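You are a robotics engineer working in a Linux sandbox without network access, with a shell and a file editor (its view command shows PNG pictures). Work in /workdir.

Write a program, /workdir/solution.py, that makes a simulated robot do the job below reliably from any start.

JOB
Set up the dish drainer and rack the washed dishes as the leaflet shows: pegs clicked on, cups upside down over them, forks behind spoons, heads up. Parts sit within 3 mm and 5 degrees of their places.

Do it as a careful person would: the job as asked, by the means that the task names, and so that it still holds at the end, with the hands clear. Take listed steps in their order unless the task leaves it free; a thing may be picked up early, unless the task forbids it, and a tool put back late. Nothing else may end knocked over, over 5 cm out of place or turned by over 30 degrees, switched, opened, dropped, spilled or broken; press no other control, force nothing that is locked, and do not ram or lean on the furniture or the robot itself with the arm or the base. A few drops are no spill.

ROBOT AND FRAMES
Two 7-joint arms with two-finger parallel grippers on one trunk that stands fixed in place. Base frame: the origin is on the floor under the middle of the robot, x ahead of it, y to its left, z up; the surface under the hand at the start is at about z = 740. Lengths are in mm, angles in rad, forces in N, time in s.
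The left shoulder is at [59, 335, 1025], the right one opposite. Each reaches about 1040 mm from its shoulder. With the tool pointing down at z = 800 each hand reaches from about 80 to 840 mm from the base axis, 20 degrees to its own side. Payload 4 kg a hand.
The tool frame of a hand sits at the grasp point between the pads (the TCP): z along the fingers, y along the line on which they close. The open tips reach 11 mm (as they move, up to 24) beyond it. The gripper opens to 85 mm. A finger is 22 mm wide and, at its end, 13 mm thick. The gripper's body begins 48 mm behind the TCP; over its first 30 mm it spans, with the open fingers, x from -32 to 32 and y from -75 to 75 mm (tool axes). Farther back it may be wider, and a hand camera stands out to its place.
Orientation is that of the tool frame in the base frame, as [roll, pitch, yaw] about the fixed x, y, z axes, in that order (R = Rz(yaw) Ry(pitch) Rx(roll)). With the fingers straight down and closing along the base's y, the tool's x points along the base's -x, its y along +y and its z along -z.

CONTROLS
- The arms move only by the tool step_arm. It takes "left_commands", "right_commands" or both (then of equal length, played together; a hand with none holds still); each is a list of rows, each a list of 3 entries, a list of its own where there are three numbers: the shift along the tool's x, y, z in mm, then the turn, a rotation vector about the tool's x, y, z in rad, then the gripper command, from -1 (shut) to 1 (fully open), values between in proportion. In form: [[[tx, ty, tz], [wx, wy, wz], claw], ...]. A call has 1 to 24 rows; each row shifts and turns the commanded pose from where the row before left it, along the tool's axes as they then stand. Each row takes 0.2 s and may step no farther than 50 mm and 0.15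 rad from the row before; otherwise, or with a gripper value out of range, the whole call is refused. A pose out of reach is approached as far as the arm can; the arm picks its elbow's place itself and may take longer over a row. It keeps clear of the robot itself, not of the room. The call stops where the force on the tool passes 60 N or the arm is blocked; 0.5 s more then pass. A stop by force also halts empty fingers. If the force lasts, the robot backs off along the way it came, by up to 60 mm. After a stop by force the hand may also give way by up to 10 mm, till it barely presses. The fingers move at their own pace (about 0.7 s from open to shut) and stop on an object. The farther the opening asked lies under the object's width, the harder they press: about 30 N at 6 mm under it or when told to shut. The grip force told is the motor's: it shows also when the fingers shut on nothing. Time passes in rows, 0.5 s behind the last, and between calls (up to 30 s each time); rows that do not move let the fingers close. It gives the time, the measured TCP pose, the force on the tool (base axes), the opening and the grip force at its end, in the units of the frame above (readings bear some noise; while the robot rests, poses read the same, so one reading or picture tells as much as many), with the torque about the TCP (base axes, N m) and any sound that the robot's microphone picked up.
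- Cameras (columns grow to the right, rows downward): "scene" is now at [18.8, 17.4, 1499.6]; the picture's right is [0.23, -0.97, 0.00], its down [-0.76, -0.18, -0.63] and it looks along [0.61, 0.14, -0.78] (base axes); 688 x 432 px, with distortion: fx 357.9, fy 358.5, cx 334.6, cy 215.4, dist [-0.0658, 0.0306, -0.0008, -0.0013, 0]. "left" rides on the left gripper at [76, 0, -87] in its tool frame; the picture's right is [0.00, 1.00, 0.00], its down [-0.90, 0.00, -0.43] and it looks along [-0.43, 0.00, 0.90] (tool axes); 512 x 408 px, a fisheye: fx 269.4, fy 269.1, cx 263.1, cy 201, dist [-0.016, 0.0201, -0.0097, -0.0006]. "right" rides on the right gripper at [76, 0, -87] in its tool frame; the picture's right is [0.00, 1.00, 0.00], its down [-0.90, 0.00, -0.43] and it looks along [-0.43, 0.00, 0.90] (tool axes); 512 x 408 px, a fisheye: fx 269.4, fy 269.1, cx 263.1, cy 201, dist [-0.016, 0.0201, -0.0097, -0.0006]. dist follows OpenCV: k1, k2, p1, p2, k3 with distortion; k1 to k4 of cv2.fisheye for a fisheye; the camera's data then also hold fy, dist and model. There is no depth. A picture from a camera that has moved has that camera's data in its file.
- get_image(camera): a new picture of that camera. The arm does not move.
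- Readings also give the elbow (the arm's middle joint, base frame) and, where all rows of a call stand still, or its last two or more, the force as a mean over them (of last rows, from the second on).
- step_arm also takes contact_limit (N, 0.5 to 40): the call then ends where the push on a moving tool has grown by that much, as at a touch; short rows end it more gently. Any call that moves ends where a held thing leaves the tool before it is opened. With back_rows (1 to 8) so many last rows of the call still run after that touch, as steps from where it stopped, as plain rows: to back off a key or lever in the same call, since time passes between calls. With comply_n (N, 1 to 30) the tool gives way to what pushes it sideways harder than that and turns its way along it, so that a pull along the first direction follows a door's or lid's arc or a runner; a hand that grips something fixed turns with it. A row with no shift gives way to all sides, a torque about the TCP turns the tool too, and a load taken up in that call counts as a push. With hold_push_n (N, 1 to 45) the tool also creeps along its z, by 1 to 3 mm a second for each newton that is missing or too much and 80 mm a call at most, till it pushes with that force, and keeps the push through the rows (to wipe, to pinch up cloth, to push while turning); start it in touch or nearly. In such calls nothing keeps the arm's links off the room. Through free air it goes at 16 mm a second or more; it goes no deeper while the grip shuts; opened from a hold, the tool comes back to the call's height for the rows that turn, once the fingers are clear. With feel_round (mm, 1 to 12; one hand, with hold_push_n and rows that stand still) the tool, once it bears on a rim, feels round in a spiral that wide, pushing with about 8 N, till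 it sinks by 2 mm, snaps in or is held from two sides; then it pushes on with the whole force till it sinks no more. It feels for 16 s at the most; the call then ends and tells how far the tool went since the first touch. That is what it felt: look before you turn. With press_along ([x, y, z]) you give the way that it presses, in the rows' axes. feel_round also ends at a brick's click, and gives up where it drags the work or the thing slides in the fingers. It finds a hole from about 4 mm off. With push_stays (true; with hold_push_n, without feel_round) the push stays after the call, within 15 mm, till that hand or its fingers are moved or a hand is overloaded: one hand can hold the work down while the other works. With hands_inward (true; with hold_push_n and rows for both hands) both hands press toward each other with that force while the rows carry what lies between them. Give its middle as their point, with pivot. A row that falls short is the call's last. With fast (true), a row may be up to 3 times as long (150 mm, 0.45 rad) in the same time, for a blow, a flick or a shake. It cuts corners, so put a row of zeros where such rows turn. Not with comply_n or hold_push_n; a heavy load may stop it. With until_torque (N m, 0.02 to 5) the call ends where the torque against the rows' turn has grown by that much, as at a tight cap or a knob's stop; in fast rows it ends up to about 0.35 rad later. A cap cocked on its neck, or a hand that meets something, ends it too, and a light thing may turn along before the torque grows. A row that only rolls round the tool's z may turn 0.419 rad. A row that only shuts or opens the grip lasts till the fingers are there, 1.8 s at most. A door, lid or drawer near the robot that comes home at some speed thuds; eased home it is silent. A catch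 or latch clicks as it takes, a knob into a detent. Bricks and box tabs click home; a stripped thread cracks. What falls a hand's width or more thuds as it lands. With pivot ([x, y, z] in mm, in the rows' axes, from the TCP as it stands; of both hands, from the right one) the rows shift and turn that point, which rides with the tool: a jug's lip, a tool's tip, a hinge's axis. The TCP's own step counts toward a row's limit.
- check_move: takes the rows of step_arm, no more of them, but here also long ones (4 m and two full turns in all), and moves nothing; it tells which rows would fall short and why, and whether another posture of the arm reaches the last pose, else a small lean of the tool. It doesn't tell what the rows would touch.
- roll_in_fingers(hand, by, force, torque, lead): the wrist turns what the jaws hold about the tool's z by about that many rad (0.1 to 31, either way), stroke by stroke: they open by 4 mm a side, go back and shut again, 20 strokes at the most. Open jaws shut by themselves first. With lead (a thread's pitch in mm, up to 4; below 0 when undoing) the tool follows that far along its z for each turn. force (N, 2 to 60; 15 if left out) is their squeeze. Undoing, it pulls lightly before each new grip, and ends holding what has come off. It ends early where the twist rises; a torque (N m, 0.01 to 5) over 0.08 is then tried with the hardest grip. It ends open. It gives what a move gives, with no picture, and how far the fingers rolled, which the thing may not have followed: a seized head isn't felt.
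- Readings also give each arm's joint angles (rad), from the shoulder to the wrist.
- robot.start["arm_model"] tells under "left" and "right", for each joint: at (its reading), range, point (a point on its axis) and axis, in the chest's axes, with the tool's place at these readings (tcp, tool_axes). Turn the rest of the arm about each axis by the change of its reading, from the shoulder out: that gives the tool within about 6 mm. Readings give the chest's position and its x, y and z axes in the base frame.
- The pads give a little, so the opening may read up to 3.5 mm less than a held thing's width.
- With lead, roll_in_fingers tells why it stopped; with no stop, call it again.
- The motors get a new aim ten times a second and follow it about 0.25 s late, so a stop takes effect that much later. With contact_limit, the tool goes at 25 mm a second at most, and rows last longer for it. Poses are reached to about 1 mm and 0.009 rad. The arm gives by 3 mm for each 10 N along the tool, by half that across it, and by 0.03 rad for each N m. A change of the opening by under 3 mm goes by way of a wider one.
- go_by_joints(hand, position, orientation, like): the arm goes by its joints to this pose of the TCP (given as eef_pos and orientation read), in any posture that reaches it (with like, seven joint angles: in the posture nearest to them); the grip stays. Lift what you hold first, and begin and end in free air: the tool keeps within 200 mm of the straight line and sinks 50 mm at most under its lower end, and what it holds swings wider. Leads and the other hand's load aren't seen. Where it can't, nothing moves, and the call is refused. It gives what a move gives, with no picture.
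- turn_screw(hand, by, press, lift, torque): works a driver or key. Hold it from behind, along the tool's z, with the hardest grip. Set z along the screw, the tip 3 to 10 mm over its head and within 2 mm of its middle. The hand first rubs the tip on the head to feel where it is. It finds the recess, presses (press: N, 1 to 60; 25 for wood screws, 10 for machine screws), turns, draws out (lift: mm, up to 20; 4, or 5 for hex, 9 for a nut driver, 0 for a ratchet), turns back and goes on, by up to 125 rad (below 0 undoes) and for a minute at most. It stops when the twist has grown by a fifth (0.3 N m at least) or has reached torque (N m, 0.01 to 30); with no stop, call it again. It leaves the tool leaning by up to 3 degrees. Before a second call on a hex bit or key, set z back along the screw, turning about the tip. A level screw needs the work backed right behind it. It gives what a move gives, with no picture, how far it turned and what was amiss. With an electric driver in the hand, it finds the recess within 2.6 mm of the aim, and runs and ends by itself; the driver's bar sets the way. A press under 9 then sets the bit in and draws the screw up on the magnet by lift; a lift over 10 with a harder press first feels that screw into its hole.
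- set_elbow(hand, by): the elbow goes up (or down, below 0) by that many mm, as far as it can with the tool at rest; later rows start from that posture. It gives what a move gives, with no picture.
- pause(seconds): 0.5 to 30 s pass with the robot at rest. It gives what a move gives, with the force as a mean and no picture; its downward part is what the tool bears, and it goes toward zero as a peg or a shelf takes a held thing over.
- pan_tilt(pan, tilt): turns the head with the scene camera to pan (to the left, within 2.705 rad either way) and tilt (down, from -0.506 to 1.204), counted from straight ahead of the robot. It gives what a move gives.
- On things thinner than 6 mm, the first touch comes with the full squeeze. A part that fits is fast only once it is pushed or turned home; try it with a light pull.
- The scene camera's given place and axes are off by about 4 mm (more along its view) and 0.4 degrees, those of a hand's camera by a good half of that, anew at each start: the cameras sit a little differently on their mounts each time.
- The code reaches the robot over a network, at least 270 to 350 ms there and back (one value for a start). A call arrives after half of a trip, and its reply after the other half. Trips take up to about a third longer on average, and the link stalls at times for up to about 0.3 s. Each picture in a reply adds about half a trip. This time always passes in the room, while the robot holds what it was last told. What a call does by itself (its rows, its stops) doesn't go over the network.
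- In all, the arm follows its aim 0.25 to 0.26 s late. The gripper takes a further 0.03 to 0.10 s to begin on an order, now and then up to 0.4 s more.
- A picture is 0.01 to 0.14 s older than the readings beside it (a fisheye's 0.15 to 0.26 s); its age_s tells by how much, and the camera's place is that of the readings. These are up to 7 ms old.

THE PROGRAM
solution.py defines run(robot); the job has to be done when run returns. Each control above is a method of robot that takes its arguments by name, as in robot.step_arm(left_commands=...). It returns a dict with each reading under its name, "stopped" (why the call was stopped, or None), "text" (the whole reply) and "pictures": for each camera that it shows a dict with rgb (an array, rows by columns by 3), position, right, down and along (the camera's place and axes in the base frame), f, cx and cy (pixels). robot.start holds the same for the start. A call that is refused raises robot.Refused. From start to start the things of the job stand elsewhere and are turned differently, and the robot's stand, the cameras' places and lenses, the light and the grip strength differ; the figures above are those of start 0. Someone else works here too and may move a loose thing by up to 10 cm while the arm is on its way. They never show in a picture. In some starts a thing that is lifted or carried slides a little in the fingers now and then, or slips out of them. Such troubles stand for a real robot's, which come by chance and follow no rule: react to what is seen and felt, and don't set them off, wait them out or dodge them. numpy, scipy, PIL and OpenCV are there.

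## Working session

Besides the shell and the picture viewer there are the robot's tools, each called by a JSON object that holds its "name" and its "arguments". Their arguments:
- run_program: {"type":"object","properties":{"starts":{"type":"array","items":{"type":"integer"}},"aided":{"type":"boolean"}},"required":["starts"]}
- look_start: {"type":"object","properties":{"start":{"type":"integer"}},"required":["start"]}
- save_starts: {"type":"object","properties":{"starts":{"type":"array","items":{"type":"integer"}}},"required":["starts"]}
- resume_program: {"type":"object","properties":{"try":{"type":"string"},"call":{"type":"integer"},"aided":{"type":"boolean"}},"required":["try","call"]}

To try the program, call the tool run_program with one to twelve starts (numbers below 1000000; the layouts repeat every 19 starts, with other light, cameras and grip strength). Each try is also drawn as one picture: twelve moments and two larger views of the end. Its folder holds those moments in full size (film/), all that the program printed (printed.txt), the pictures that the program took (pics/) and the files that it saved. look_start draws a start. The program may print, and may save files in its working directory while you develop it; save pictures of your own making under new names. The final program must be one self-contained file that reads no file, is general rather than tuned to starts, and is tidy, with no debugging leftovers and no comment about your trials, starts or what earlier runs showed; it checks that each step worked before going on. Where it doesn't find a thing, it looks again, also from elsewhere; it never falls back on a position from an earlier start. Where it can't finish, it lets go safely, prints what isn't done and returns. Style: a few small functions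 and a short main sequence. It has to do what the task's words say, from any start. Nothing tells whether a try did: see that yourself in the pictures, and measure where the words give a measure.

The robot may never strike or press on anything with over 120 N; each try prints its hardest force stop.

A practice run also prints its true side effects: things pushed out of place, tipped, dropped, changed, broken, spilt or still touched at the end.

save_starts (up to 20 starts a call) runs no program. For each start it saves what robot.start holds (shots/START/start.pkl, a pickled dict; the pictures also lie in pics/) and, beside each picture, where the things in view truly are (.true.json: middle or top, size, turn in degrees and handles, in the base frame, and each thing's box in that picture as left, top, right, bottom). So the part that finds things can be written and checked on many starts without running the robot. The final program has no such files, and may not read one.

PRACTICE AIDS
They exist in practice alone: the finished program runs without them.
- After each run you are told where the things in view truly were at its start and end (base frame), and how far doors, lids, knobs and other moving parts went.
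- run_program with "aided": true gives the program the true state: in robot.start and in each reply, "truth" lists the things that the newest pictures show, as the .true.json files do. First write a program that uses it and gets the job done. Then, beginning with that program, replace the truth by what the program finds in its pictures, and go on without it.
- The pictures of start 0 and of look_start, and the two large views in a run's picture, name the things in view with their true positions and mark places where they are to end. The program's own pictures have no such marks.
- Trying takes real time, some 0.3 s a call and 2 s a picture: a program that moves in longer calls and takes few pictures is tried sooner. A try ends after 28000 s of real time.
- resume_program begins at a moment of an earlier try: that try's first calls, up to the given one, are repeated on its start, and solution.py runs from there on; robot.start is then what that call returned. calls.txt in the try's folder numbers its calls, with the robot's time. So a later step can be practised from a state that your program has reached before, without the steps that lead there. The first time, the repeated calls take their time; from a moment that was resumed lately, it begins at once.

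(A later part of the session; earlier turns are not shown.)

```bash
cd /workdir; wc -l src/*.py; cat src/g_job.py
```

```text
  203 src/a_geometry.py
  160 src/b_models.py
  504 src/c_vision.py
  157 src/d_arm.py
  362 src/e_plan.py
  264 src/f_scene.py
  419 src/g_job.py
 2069 total


# ---------------------------------------------------------------- handling

@dataclass
class Step:
    """Things of a kind go to places on their host. way_in leads there by offsets,
    play is how far above or below its place a thing may meet its seat, sway is how it may
    shift and lean there once it is let go, and beyond the tolerance (mm, degrees) it is put in anew."""
    kind: Kind
    host: Kind
    places: list
    way_in: list
    play: float
    sway: tuple
    tolerance: tuple


def offset(up, left=0, back=0, roll=0, pitch=0):
    return np.array([back, left, up, roll, pitch, 0])


PAST_HEADS = [offset(105, -4, -100, 7, 25), offset(95, -4, roll=7), offset(78, -4, roll=7), offset(40, -1, roll=7), offset(18)]
STEPS = [
    Step(RACK, DRAINER, [RACK_PLACE], [offset(25), offset(8)], 2.5, (5, 5, 0, 0, 0, 3), (2.8, 2.5)),
    Step(HOLDER, DRAINER, [HOLDER_PLACE], [offset(35), offset(19)], 4, (5, 5, 0, 0, 0, 3), (2.8, 2.5)),
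    Step(PEG, DRAINER, [shift(x, y, FLOOR) for x, y in STUDS], [offset(65), offset(13)], 3, (2, 2, 0, 5, 5, 0), (5, 15)),
    Step(PLATE, RACK, [shift(0, y + 12, 72) @ turn(x=90) for y in (48, 16, -16, -48)],
         [offset(110, 4), offset(72, 4), offset(46, 4), offset(34)], 17, (3, 5, 0, 6, 0, 0), (9, 12)),
    Step(FORK, HOLDER, CELLS[:3], PAST_HEADS, 10, (0, 0, 0, 10, 9, 0), (9, 15)),
    Step(SPOON, HOLDER, CELLS[3:], PAST_HEADS, 10, (0, 0, 0, 10, 9, 0), (9, 15)),
    Step(CUP, DRAINER, [shift(x, y, FLOOR) @ CUP_OVER for x, y in STUDS[::-1]], [offset(75), offset(8)],
         6, (12, 12, 0, 0, 0, 0), (2.5, 4)),
]
ROUND_ABOUT = sorted(itertools.product((0, -1.7, 1.7), repeat=2), key=norm)


def nearest_like(kind, pose, goal):
    """Of the poses in which the thing looks the same, the one nearest to the goal."""
    if kind in TURNED:
        return pose @ turn(z=heading(inv(pose) @ goal))
    return min((pose @ symmetry for symmetry in symmetries(kind)), key=lambda option: gap(option, goal)[1])


def hold_for(scene, arm, thing, pose, grip, hand, extra=(), lift=70.0):
    hold = best_hold(arm, thing.kind, pose, grip, hand, scene.others(thing) + list(extra), lift)
    if hold.cost == np.inf:
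        raise Trouble(f'no room for the {arm.side} hand at the {thing.kind.name}')
    return hold


def inspect(scene, arm, thing):
    """Looks at the thing and its neighbours; they must still be there, and be what they seemed."""
    kind, count, picture = thing.kind, len(scene.things), arm.look()
    near = [other for other in scene.loose(thing.middle, 170) if other is thing or not other.fallen]
    review(scene, picture, sorted(near, key=lambda other: norm(other.middle - thing.middle)))
    if len(scene.things) < count:
        find_things(picture, GROUPS, scene.things)
    if len(scene.things) < count or thing not in scene.things or thing.kind is not kind:
        raise Trouble(f'things have changed round the {kind.name}')


def close_on(arm, thing, grasp, target):
    """Goes gently to the target and shuts the fingers, which bring the thing to their middle and square to themselves."""
    if not arm.glide(target, touch=6):
        arm.go(target, within=1, touch=6)
    elif gap(arm.pose, target)[0] < 4:
        arm.glide(shift(z=1.5) @ arm.pose)
    else:
        raise Trouble(f'the fingers met something on their way to the {thing.kind.name}')
    slide = untwist(inv(arm.pose) @ nearest_like(thing.kind, thing.pose, arm.pose @ inv(grasp.pose)) @ grasp.pose)
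    arm.jaws(0)
    if not max(grasp.width - 3, 1) < arm.opening < grasp.width + 4:
        raise Trouble(f'the fingers missed the {thing.kind.name}')
    arm.load, arm.held = thing, twist(slide * (1, 0, 1, 0, 1, 0)) @ inv(grasp.settling @ grasp.pose)


def take(scene, arm, thing, grasp):
    arm.tried.append(grasp)
    hold = hold_for(scene, arm, thing, thing.pose, grasp.pose, grasp.taking)
    arm.open_for(grasp)
    ready = hold.pose @ shift(z=-BACK_OFF)
    travel(arm, raised(arm, ready, max(OVERHEAD - height_of([(arm.shape, ready)]), 0)), scene.things, hold.joints)
    inspect(scene, arm, thing)
    hold = hold_for(scene, arm, thing, thing.pose, grasp.pose, grasp.taking)
    travel(arm, hold.pose @ shift(z=-BACK_OFF), scene.things, hold.joints)
    inspect(scene, arm, thing)
    target = nearest_like(thing.kind, thing.pose, hold.pose @ inv(grasp.pose)) @ grasp.pose
    arm.go(target @ shift(z=-25), within=1)
    close_on(arm, thing, grasp, target)
    lift_off(scene, arm)


def lift_off(scene, arm):
    """Lifts what the fingers have shut on. If it is not what or how it should be, it is put back."""
    start = arm.pose
    arm.go(shift(z=40) @ start)
    try:
        picture = arm.look()
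        check_load(scene, arm, picture)
        if arm.load.kind in CUTLERY:
            check_head(scene, picture, arm.load)
    except Trouble:
        if arm.opening > 1.5:
            arm.glide(start, touch=4)
            let_go(arm)
        raise


def check_head(scene, picture, thing):
    """Makes sure, from close by, that a fork is a fork and a spoon a spoon."""
    matches = {kind: refine([picture], kind, thing.pose, shift(*thing.middle), np.ones(6), scene.others(thing)).match
               for kind in CUTLERY}
    if max(matches.values()) > matches[thing.kind] + 0.06:
        raise Trouble(f'what the fingers hold is no {thing.kind.name}')


def check_load(scene, arm, picture):
    """Finds how the thing sits in the fingers now."""
    thing, pads = arm.load, arm.pose @ shift(z=finger_tip(arm.grasp.width) - 5)
    spans = np.array([9, 1, 5, 6, 0, 3] if thing.kind is PLATE else [9, 0.5, 3 if thing.kind in CUTLERY else 9, 0.5, 12, 0.5])
    fit = track(picture, thing.kind, thing.pose, pads, spans, scene.others(thing))
    if fit.match < 0.45:
        fit = track(picture, thing.kind, thing.pose, pads, spans * (1.7, 1, 1.7, 1.5, 3, 1), scene.others(thing))
    if arm.opening < 1 or fit.match < 0.3:
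        raise Trouble(f'the {thing.kind.name} does not sit in the fingers as it should')
    thing.pose, arm.held = fit.pose, inv(arm.pose) @ fit.pose


def press_home(arm, target):
    """Presses a peg down in small steps, steering it to stay over its stud, till it clicks."""
    for _ in range(20):
        if arm.clicked or arm.force[2] > 22:
            break
        x, y, _ = (target - arm.pose)[:3, 3] / 2
        arm.step([arm.row((x, y, -1.2)), arm.still])


def seat(arm, above, target, step, attempt):
    """Lowers the thing till it stands, and tells whether it is home.
    On the rim of a frame or stud, later attempts try round about."""
    for x, y in ROUND_ABOUT[:1 + 4 * attempt * (step.kind in (RACK, HOLDER, PEG))]:
        arm.go(shift(x, y) @ above, within=0.6)
        arm.clicked = False
        if not arm.glide(shift(x, y, -step.play - 3) @ target, touch=4):
            break
        if step.kind is PEG and arm.pose[2, 3] < target[2, 3] + 7.5:
            press_home(arm, shift(x, y) @ target)
            return arm.clicked
        if arm.pose[2, 3] < target[2, 3] + step.play:
            return True
    return False


def let_go(arm):
    arm.load = None
    arm.jaws(arm.grasp.release)
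    arm.go(arm.pose @ shift(z=-BACK_OFF), stride=15)


def put(scene, arm, step, place):
    """Brings what the arm holds to the place on the step's host and lets it go."""
    thing, host = arm.load, scene.the(step.host)

    def way_in():
        hold = hold_for(scene, arm, thing, host.pose @ place, inv(arm.held), arm.grasp.leaving)
        frame = host.pose @ shift(*place[:3, 3])
        return [nudged(hold.pose, frame, vector) for vector in step.way_in + [offset(0)]], hold

    attempts = [0, 1, 2]
    for _ in range(7):
        if not attempts:
            break
        path, hold = way_in()
        travel(arm, path[0], scene.things, hold.joints)
        picture, before = arm.look(), thing.pose
        check_load(scene, arm, picture)
        if not follow_drainer(scene, picture) and drainer_has_moved(scene, scene.head_picture(arm=arm)):
            continue
        if gap(before, thing.pose)[0] > 8 or gap(before, thing.pose)[1] > 4:
            continue
        if step.kind is PEG:
            follow_stud(scene, picture, place)
        path, hold = way_in()
        travel(arm, path[0], scene.things, hold.joints)
        attempt = attempts.pop(0)
        seated = not any(arm.glide(pose, touch=6) for pose in path[1:-1]) and seat(arm, *path[-2:], step, attempt)
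        if arm.opening < 1:
            raise Trouble(f'the {thing.kind.name} has left the fingers')
        if (not drainer_has_moved(scene, scene.head_picture(arm=arm)) or step.kind is PEG) and seated:
            return let_go(arm)
        arm.go(shift(z=path[0][2, 3] - arm.pose[2, 3]) @ arm.pose, stride=15)
    raise Trouble(f'the {thing.kind.name} does not go into its place')


def set_down(scene, arm, stop):
    """Stands what the arm holds on the table."""
    thing = arm.load
    for height in (60, 25):
        hold = hold_for(scene, arm, thing, stop, inv(arm.held), arm.grasp.leaving)
        travel(arm, shift(z=height) @ hold.pose, scene.things, hold.joints)
        with contextlib.suppress(Trouble):
            check_load(scene, arm, arm.look())
    arm.glide(shift(z=-20) @ hold.pose, touch=4)
    let_go(arm)


def hand_over(scene, giver, taker, grasp, stop):
    thing = giver.load
    give = hold_for(scene, giver, thing, stop, inv(giver.held), giver.grasp.leaving, lift=0)
    travel(giver, give.pose, scene.things, give.joints)
    check_load(scene, giver, giver.look())
    hand = hand_as_thing(giver.grasp.leaving, giver.pose)
    hold = hold_for(scene, taker, thing, thing.pose, grasp.pose, grasp.taking, [hand], lift=0)
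    taker.open_for(grasp)
    travel(taker, hold.pose @ shift(z=-90), scene.things + [hand], hold.joints)
    taker.go(hold.pose @ shift(z=-35), within=1)
    close_on(taker, thing, grasp, hold.pose)
    let_go(giver)
    giver.go(giver.pose @ shift(z=-50))
    park(scene, giver)


def make_room(scene, candidates):
    """Presses lightly on a piece of cutlery that lies too close to another, and slides it aside."""
    for thing, way in itertools.chain(*[slides(scene, candidate) for candidate in candidates]):
        arm, hold = finger_on(scene, thing)
        if hold.cost < np.inf:
            scene.handled = thing
            park(scene, *[other for other in scene.arms if other is not arm])
            arm.jaws(0)
            travel(arm, shift(z=20) @ hold.pose, scene.things, hold.joints)
            if arm.glide(shift(z=-6) @ hold.pose, touch=2):
                arm.step([arm.still] * 2 + [arm.row(way / 8)] * 8 + [arm.still], hold_push_n=3)
            arm.go(shift(z=BACK_OFF) @ arm.pose)
            return recover(scene)
    raise Trouble('nothing can be taken to the next place')


def check_place(scene, arm, thing, step, place):
    """Finds how the thing that was let go stands at its place, if need be from elsewhere."""
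    host = scene.the(step.host)
    for azimuth in (None, 0, 50, -50):
        with contextlib.suppress(Trouble):
            if azimuth is not None:
                travel(arm, view_of(arm, thing.middle, azimuth, 40, 270), scene.things)
            picture = arm.look()
            follow_drainer(scene, picture)
            frame = host.pose @ shift(*place[:3, 3])
            fit = track(picture, thing.kind, host.pose @ place, frame, np.array(step.sway), scene.others(thing))
            if fit.match > {RACK: 0.72, HOLDER: 0.72, PEG: 0.3}.get(step.kind, 0.5) and fit.in_view > 0.2:
                thing.pose = fit.pose
                return
    raise Trouble(f'the {thing.kind.name} is not in its place')


def check_cell(scene, arm, thing, goal):
    """Finds, from in front and from aside, how a piece of cutlery stands in its cell once it has stopped rocking."""
    arm.wait(20)
    pictures = [arm.look()]
    for aside in [nudged(arm.pose, goal, offset(15, left)) for left in (-70, 70, -45, 45)]:
        if arm.posture([arm.pose, aside])[1] < np.inf and is_clear(arm, arm.pose, aside, scene.things):
            arm.glide(aside)
            break
    fit = fit_in_cell(pictures + [arm.look()], thing.kind, goal, scene.others(thing))
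    if fit.match < 0.5:
        raise Trouble(f'the {thing.kind.name} is not in its place')
    thing.pose = fit.pose


def stand_upright(scene, arm, thing, step, place):
    """Cutlery may tip in its cell as it is let go. It is then stood on its end again, leaning a little the other way."""
    goal = aim = scene.the(step.host).pose @ place
    ways = [(arm, pinch(hand_pose((0, 0, 90), 0, lean), 4, 11.4, 18, 18)) for lean in (55, 62, 70)]
    for tries_left in range(9, -1, -1):
        check_cell(scene, arm, thing, goal)
        tipped = untwist(inv(goal) @ thing.pose)
        if norm(tipped[:3]) < 3 and norm(tipped[3:]) < 3:
            return
        grasp = direct_plan(thing, *(costs_at(ways, thing.kind, pose, scene.others(thing), False)
                                     for pose in (thing.pose, goal))).grasp
        if not grasp or not tries_left:
            return print(f'A {thing.kind.name} leans in its cell.')
        hold = hold_for(scene, arm, thing, thing.pose, grasp.pose, grasp.leaving)
        arm.grasp = grasp
        travel(arm, hold.pose @ shift(z=-BACK_OFF), scene.things, arm.joints)
        arm.go(hold.pose @ shift(z=-20), within=1)
        close_on(arm, thing, grasp, hold.pose)
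        aim = aim @ turn(y=-0.4 * np.sign(tipped[4].round()))
        target = nearest_like(thing.kind, aim, thing.pose) @ inv(arm.held)
        if not seat(arm, shift(z=8) @ target, target, step, 0):
            raise Trouble(f'the {thing.kind.name} does not go into its place')
        let_go(arm)


def deliver(scene, step, place):
    """Moves a thing of the step's kind to the place, or to a stop on its way there. What lies in the way goes first."""
    goal = scene.the(step.host).pose @ place
    if not any(thing.kind is step.kind for thing in scene.loose()):
        for thing in scene.loose():
            if thing.kind in group_of(step.kind):
                scene.lose(thing)
        look_for_lost(scene)
        sweep(scene, step.kind)
    candidates = [thing for thing in scene.loose() if thing.kind is step.kind]
    choices = ([thing for thing in candidates if overlap(thing, Thing(step.kind, goal))],
               [thing for thing in candidates if thing.fallen], candidates)
    plans = itertools.chain((plan_for(scene, choice, goal) for choice in choices if choice),
                            (clearing_plan(scene, thing) for thing in candidates))
    plan = next(filter(None, plans), None)
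    if not plan:
        return make_room(scene, candidates)
    thing, arm = plan.thing, plan.arm
    scene.handled = thing
    park(scene, *[other for other in scene.arms if other is not arm])
    take(scene, arm, thing, plan.grasp)
    if plan.taker:
        hand_over(scene, arm, *plan.taker, plan.stop)
        arm = plan.taker[0]
    elif plan.stop is not None:
        set_down(scene, arm, plan.stop)
        return recover(scene)
    put(scene, arm, step, place)
    (stand_upright if thing.kind in CUTLERY else check_place)(scene, arm, thing, step, place)


def is_filled(scene, step, place, leeway):
    """Whether a thing stands in the place; that thing then counts as placed."""
    goal = scene.the(step.host).pose @ place
    for thing in scene.loose():
        miss = gap(nearest_like(thing.kind, thing.pose, goal), goal)
        if thing.kind is step.kind and (np.subtract(miss, step.tolerance) < leeway).all():
            thing.placed = True
            return True
    return False


def resting_place(scene, arm):
    thing, others = arm.load, scene.others(arm.load)
    for height in (0, 10, 25, 45):
        for stops in itertools.islice(free_stands(scene, thing, thing.middle), 40):
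            for stop in shift(z=height) @ np.array(stops):
                if best_hold(arm, thing.kind, stop, inv(arm.held), arm.grasp.leaving, others).cost < 10:
                    return stop
    raise Trouble(f'there is no room to set the {thing.kind.name} down')


def clear_hands(scene):
    """Sets down what the hands still hold and takes them out of the way."""
    for arm in sorted(scene.arms, key=lambda arm: arm.load is not None):
        arm.wait(3)
        if arm.load and arm.opening < 1.5:
            scene.lose(arm.load)
            arm.load = None
        if arm.load:
            set_down(scene, arm, resting_place(scene, arm))
        elif arm.grasp and clearance(bodies_at(arm, arm.pose), scene.things) < 25:
            arm.jaws(arm.grasp.opening)
            arm.glide(arm.pose @ shift(z=-BACK_OFF), touch=10)
        park(scene, arm)
        arm.jaws(85)


def recover(scene):
    """Clears the hands and finds all things anew, above all the one that was handled last."""
    clear_hands(scene)
    if scene.handled in scene.loose():
        scene.lose(scene.handled)
    survey(scene)


def fill(scene, step, place):
    """Gets a thing to the place, beginning anew after trouble."""
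    troubled = False
    for arm in scene.arms:
        arm.tried.clear()
    for attempt in range(16):
        try:
            if troubled:
                recover(scene)
            else:
                deliver(scene, step, place)
            troubled = False
            if is_filled(scene, step, place, attempt / 4):
                return
        except Trouble as trouble:
            print(f'Trying again: {trouble}.')
            troubled = True
    raise Trouble(f'a {step.kind.name} could not be put in its place')


def prepare(scene):
    park(scene, *scene.arms)
    for attempts_left in (2, 1, 0):
        try:
            scene.things.clear()
            calibrate(scene, find_drainer(scene))
            break
        except Trouble:
            if not attempts_left:
                raise
    survey(scene)
    scene.things.append(cutlery_rest(scene.things))
    scene.spots, scene.homes = table_spots(scene.things), [replace(thing) for thing in scene.loose()]


def run(robot):
    scene = Scene(robot)
    to_do = [(step, place) for step in STEPS for place in step.places]
    try:
        prepare(scene)
        while to_do:
            fill(scene, *to_do[0])
            del to_do[0]
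        print('The drainer is set up and the dishes are racked.')
    except Trouble as trouble:
        print(f'Stopped: {trouble}. Not in place: {", ".join(step.kind.name for step, _ in to_do)}.')
    with contextlib.suppress(Trouble):
        clear_hands(scene)
```

```bash
cd /workdir; cat src/f_scene.py; cat dev/build.py; cat dev/ed.py
```

```text
# ---------------------------------------------------------------- keeping track of the things

GROUPS = [[PLATE], [CUP], [HOLDER], CUTLERY, [PEG], [RACK]]
HEAD_VIEWS = [(0.1, 0.82), (0.45, 0.85), (-0.35, 0.85), (0.1, 0.6), (0.1, 1.1)]
STUD_VIEWS = [(-16, -50, 70, 55, 300), (-66, -100, 70, 0, 230), (-166, 100, 35, 0, 230), (-66, 0, -70, 0, 340),
              (-66, 50, -70, 40, 230)]
SEARCH_VIEWS = [(0, 60), (70, 0), (-70, 0), (0, 5), (60, 55), (-60, 55)]


class Scene:
    """The robot and what it knows of the things on the table."""

    def __init__(self, robot):
        self.robot = robot
        self.arms = [Arm(robot, side) for side in ('left', 'right')]
        self.things, self.lost, self.spots, self.homes = [], [], [], []
        self.handled = self.head_view = None
        self.head_error = np.eye(4)

    def the(self, kind):
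        return next((thing for thing in self.things if thing.kind is kind), None)

    def others(self, *these):
        return [thing for thing in self.things if thing not in these]

    def loose(self, near=0.0, within=np.inf):
        return [thing for thing in self.others(*[arm.load for arm in self.arms])
                if not thing.placed and norm(thing.middle - near) < within]

    def riders(self):
        """The drainer and all that has its place on it."""
        return [thing for thing in self.things if thing.placed and thing.kind not in (LEAFLET, REST)]

    def lose(self, thing):
        self.things.remove(thing)
        self.lost.append(thing)

    def head_picture(self, view=HEAD_VIEWS[0], arm=None):
        if view != self.head_view:
            self.robot.pan_tilt(pan=view[0], tilt=view[1])
            self.head_view = view
        data = self.robot.get_image(camera='scene')['pictures']['scene']
        return Picture(data, camera_pose(data) @ self.head_error, arm and (arm.shape, arm.pose))


def group_of(kind):
    return next(group for group in GROUPS if kind in group)


def park(scene, *arms):
    for arm in arms:
        pose = hand_pose((200, 560 * arm.outward, TABLE + 340), 45 * arm.outward, 0)
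        if gap(arm.pose, pose)[0] > 30:
            travel(arm, pose, scene.things)


def view_of(arm, point, azimuth, lean, distance):
    """A tool pose from which the hand's camera looks at the point; the azimuth counts from the shoulder's view."""
    x, y, _ = point - arm.shoulder
    pose = hand_pose(point, np.degrees(np.arctan2(y, x)) + azimuth, lean)
    return raised(arm, shift(*point - moved(pose @ arm.camera, (0, 0, distance))) @ pose, 0, 150)


def find_drainer(scene):
    for view in HEAD_VIEWS:
        picture = scene.head_picture(view)
        find_things(picture, [[DRAINER]], scene.things)
        if scene.things:
            drainer = scene.the(DRAINER)
            scene.things.append(Thing(LEAFLET, find_leaflet(picture, drainer).pose, placed=True))
            drainer.placed = True
            return picture
    raise Trouble('the drainer is nowhere to be seen')


def calibrate(scene, head_picture):
    """Finds how the cameras sit and where the drainer stands, from pictures of its studs."""
    drainer, sightings = scene.the(DRAINER), []
    for number, arm in enumerate(scene.arms):
        for x, y, azimuth, lean, distance in STUD_VIEWS:
            point = moved(drainer.pose, (x, y * arm.outward, STUD_TOP))
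            with contextlib.suppress(Trouble):
                travel(arm, view_of(arm, point, azimuth * arm.outward, lean, distance), scene.things)
                picture = arm.look()
                sightings += [(number, picture, *spot) for spot in stud_spots(picture, drainer)]
        park(scene, arm)

    def misses(x):
        stand, errors = drainer.pose @ twist([x[0], x[1], 0, 0, 0, x[2]]), x[3:].reshape(2, 9)
        pixels = [picture.project(moved(stand, top), shift(*errors[number, 6:]) @ picture.pose @ twist(errors[number, :6]))
                  - pixel for number, picture, top, pixel in sightings]
        return np.r_[np.ravel(pixels), (0.25 * errors / np.repeat([4, 0.4, 1.5], 3)).ravel()]

    result = least_squares(misses, np.zeros(21), loss='soft_l1', f_scale=0.4)
    result = least_squares(misses, result.x, loss='cauchy', f_scale=0.6)
    if len(sightings) < 16 or np.median(np.abs(result.fun)) > 0.6:
        raise Trouble('the studs do not show clearly')
    drainer.pose = drainer.pose @ twist([*result.x[:2], 0, 0, 0, result.x[2]])
    for arm, error in zip(scene.arms, result.x[3:].reshape(2, 9)):
        arm.camera, arm.bias, arm.pose = arm.camera @ twist(error[:6]), error[6:], shift(*error[6:]) @ arm.pose
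    seen = fit_standing(head_picture, DRAINER, drainer.pose, [], 25, 2).pose
    slack = np.array([4, 4, 10, 0.4, 0.4, 0.4])
    start = refine([head_picture], DRAINER, seen, head_picture.pose, slack, []).pose
    scene.head_error = inv(head_picture.pose) @ drainer.pose @ inv(start) @ head_picture.pose


def review(scene, picture, things):
    """Fits the things anew where the picture shows them well, and gives up as lost those that are gone."""
    for thing in things:
        others, grain = scene.others(thing), picture.pixel_size(thing.middle)
        in_view = picture.outline(thing.kind.shape, thing.pose, others)[2]
        if in_view < 0.3:
            continue
        fit, kind = best_reading(picture, thing.kind, thing.pose, others, 14, 8)
        if in_view < 0.55:
            if fit.match > 0.7 and kind is thing.kind and grain < min(2, thing.grain / 3):
                thing.pose, thing.grain = fit.pose, 3 * grain
        elif fit.match < (0.5 if in_view > 0.8 and not thing.fallen else 0.35):
            scene.lose(thing)
        elif grain < 1.5 * thing.grain or gap(thing.pose, fit.pose)[0] > 4 * grain:
            thing.kind, thing.pose, thing.grain = kind, fit.pose, grain if grain < 2 else np.inf


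def look_at(scene, point, azimuth, lean, distance):
    """A picture of the point from the hand on its side."""
    right = int(point[1] < 0)
    park(scene, scene.arms[1 - right])
    travel(scene.arms[right], view_of(scene.arms[right], point, azimuth, lean, distance), scene.things)
    return scene.arms[right].look()


def look_closely(scene):
    """Shows a hand's camera the things that only the head has seen. Stray cutlery may lie askew and is sought anew."""
    for thing in scene.loose():
        if scene.homes and thing.kind in CUTLERY and thing.grain == np.inf:
            scene.lose(thing)
    for thing in sorted(scene.loose(), key=lambda thing: -thing.middle[1]):
        if thing in scene.things and thing.grain == np.inf:
            with contextlib.suppress(Trouble):
                picture = look_at(scene, thing.middle, 0, 20, 300)
                review(scene, picture, [other for other in scene.loose() if picture.pixel_size(other.middle) < 2])
            if thing in scene.things and thing.grain == np.inf:
                scene.lose(thing)


def review_cutlery(scene, pictures, things):
    """Gives up as lost the pieces that, seen from several sides, do not lie as they seemed to from one."""
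    for thing in things:
        fits = [(refine(pictures, kind, thing.pose, shift(*thing.middle), PLANAR, scene.others(thing)), kind) for kind in CUTLERY]
        fit, kind = max(fits, key=lambda item: item[0].match)
        if fit.match > 0.7 and fit.in_view > 0.5:
            thing.kind, thing.pose = kind, fit.pose
        elif fit.in_view > 0.5:
            scene.lose(thing)


def look_in_holder(scene, holder):
    """Looks from in front for missing cutlery that stands in the holder."""
    (other, arm), pictures = scene.arms, []
    park(scene, other)
    for left in (15, -55):
        for lean in (55, 35):
            with contextlib.suppress(Trouble):
                travel(arm, holder.pose @ hand_pose((-70, left, 135), 0, lean), scene.things)
                pictures.append(arm.look())
                break
    while pictures and missing(CUTLERY, scene.things) and (thing := find_in_cells(pictures, holder, scene.things)):
        scene.things.append(thing)


def look_for(scene, group, point):
    """Looks round the point from three sides for the missing things of the group, however they may lie."""
    point, pictures = np.r_[point[:2], TABLE + 30], []
    for azimuth, lean in SEARCH_VIEWS:
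        with contextlib.suppress(Trouble):
            pictures.append(look_at(scene, point, azimuth, lean, 330))
            review(scene, pictures[-1], scene.loose(point, 200))
        if len(pictures) == 3:
            review_cutlery(scene, pictures, [thing for thing in scene.loose(point, 170) if thing.kind in CUTLERY])
            break
    while len(pictures) == 3 and missing(group, scene.things) and (thing := find_fallen(pictures, group, point, scene.things)):
        scene.things.append(thing)
    holder = scene.the(HOLDER)
    if group is CUTLERY and missing(group, scene.things) and holder in scene.riders() and norm(holder.middle - point) < 150:
        look_in_holder(scene, holder)


def look_for_lost(scene, searches=5):
    while scene.lost and searches:
        thing = scene.lost.pop()
        if missing(group_of(thing.kind), scene.things):
            look_for(scene, group_of(thing.kind), thing.middle)
            searches -= 1


def move_drainer(scene, motion):
    for thing in scene.riders():
        thing.pose = motion @ thing.pose


def follow_drainer(scene, picture, reach=12, angle=3, least=0.0):
    """Fits the drainer together with what stands firmly on it, and tells whether the fit holds.
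    If it does, and is off by more than least, all on the drainer moves along."""
    drainer = scene.the(DRAINER)
    firm = [thing for thing in scene.riders() if thing.kind not in (PLATE, FORK, SPOON)]
    whole = replace(DRAINER, shape=Assembly([(thing.kind.shape, inv(drainer.pose) @ thing.pose) for thing in firm]))
    spans = PLANAR * np.repeat([reach, angle], 3)
    fit = track(picture, whole, drainer.pose, shift(*drainer.middle), spans, scene.others(*firm))
    if fit.match > 0.5 and fit.in_view > 0.08 and np.dot(gap(fit.pose, drainer.pose), (1, 2)) > least:
        move_drainer(scene, fit.pose @ inv(drainer.pose))
    return fit.match > 0.5 or fit.in_view < 0.08


def follow_stud(scene, picture, place):
    """Corrects the drainer's pose by the stud at the place, if that shows."""
    top = moved(scene.the(DRAINER).pose, (*place[:2, 3], STUD_TOP))
    pixel = stud_spot(picture, top)
    if pixel is not None:
        move_drainer(scene, shift(*picture.point_at(pixel, top) - top))


def drainer_has_moved(scene, picture):
    """Looks for the drainer far and wide in a picture of the head's."""
    before = scene.the(DRAINER).pose
    follow_drainer(scene, picture, 105, 30, 9)
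    return scene.the(DRAINER).pose is not before


def survey(scene):
    """Looks from one place after another till all things are found."""
    for view in HEAD_VIEWS:
        park(scene, *scene.arms)
        picture = scene.head_picture(view)
        drainer_has_moved(scene, picture)
        review(scene, picture, scene.loose())
        look_for_lost(scene)
        for mishaps in (False, False, True):
            find_things(picture, GROUPS, scene.things, mishaps)
        look_closely(scene)
        look_for_lost(scene)
        if not any(missing(group, scene.things) for group in GROUPS):
            return


def sweep(scene, kind):
    """Goes over the whole table with the hands' cameras, for things of the kind."""
    for y, x in itertools.product((130, 400, -130, -400), (-150, 120)):
        if missing(group_of(kind), scene.things):
            look_for(scene, group_of(kind), moved(scene.the(DRAINER).pose, (x, y, 0)))


def cutlery_rest(things):
    """The rest, which lies under the row of cutlery."""
    row = np.array([[*thing.middle[:2], heading(thing.pose)] for thing in things if thing.kind in CUTLERY] or [[0, 0, 0]])
    return Thing(REST, shift(*row.mean(0)[:2], TABLE) @ turn(z=np.median(row[:, 2])), placed=True)


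def table_spots(things):
    """Places among the things, which are surely on the table."""
    hull = ConvexHull([thing.middle[:2] for thing in things]).equations
    spots = [spot for spot in WORK_AREA if (spot[:2] % 40 < 20).all() and (hull @ (*spot[:2], 1)).max() < -15]
    return spots + [np.r_[thing.middle[:2], TABLE] for thing in things]


import sys,glob,base64,argparse
a=argparse.ArgumentParser(); a.add_argument('--final',action='store_true'); a.add_argument('--ck'); a.add_argument('--n',type=int,default=99); a.add_argument('--skip',default=''); a.add_argument('-v',action='store_true'); a.add_argument('--tail',default='dev/tail.py')
a.add_argument('--drop',default=''); a.add_argument('--only',action='store_true'); a.add_argument('--few',action='store_true')
a.add_argument('--caps',default='700,2700'); a.add_argument('--exp'); a=a.parse_args()
s=''.join(open(f).read() for f in sorted(glob.glob('/workdir/src/[a-y]_*.py')))
import pickle,os
if a.ck:
    st=pickle.load(open(a.ck,'rb')); st=st.get('state',st)
    if 'homes' not in st: st['homes']=[t[:2] for t in pickle.load(open(sorted(glob.glob(os.path.dirname(a.ck)+'/ck*'))[0],'rb'))['things'] if not t[2]]
    a.ck='/tmp/ck.pkl'; pickle.dump(st,open(a.ck,'wb'))
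if not a.final:
    s+=open(a.tail).read()+f"\n_RESUME={base64.b64encode(open(a.ck,'rb').read()) if a.ck else None!r}\n_COUNT={a.n}\n_SKIP={a.skip.split(',')!r}\n_VERBOSE={a.v}\n_DROP={a.drop.split()!r}\n_CAPS=({a.caps})\n_ONLY={a.only}\n_FEW={a.drop.split()*a.few!r}\n"
if a.exp: s+=open(a.exp).read()
open('/workdir/solution.py','w').write(s); compile(s,'solution.py','exec')
def sub(f,a,b,c=1):
    s=open(f).read(); assert s.count(a)>=1,(f,a); open(f,'w').write(s.replace(a,b) if c==0 else s.replace(a,b,c))
```

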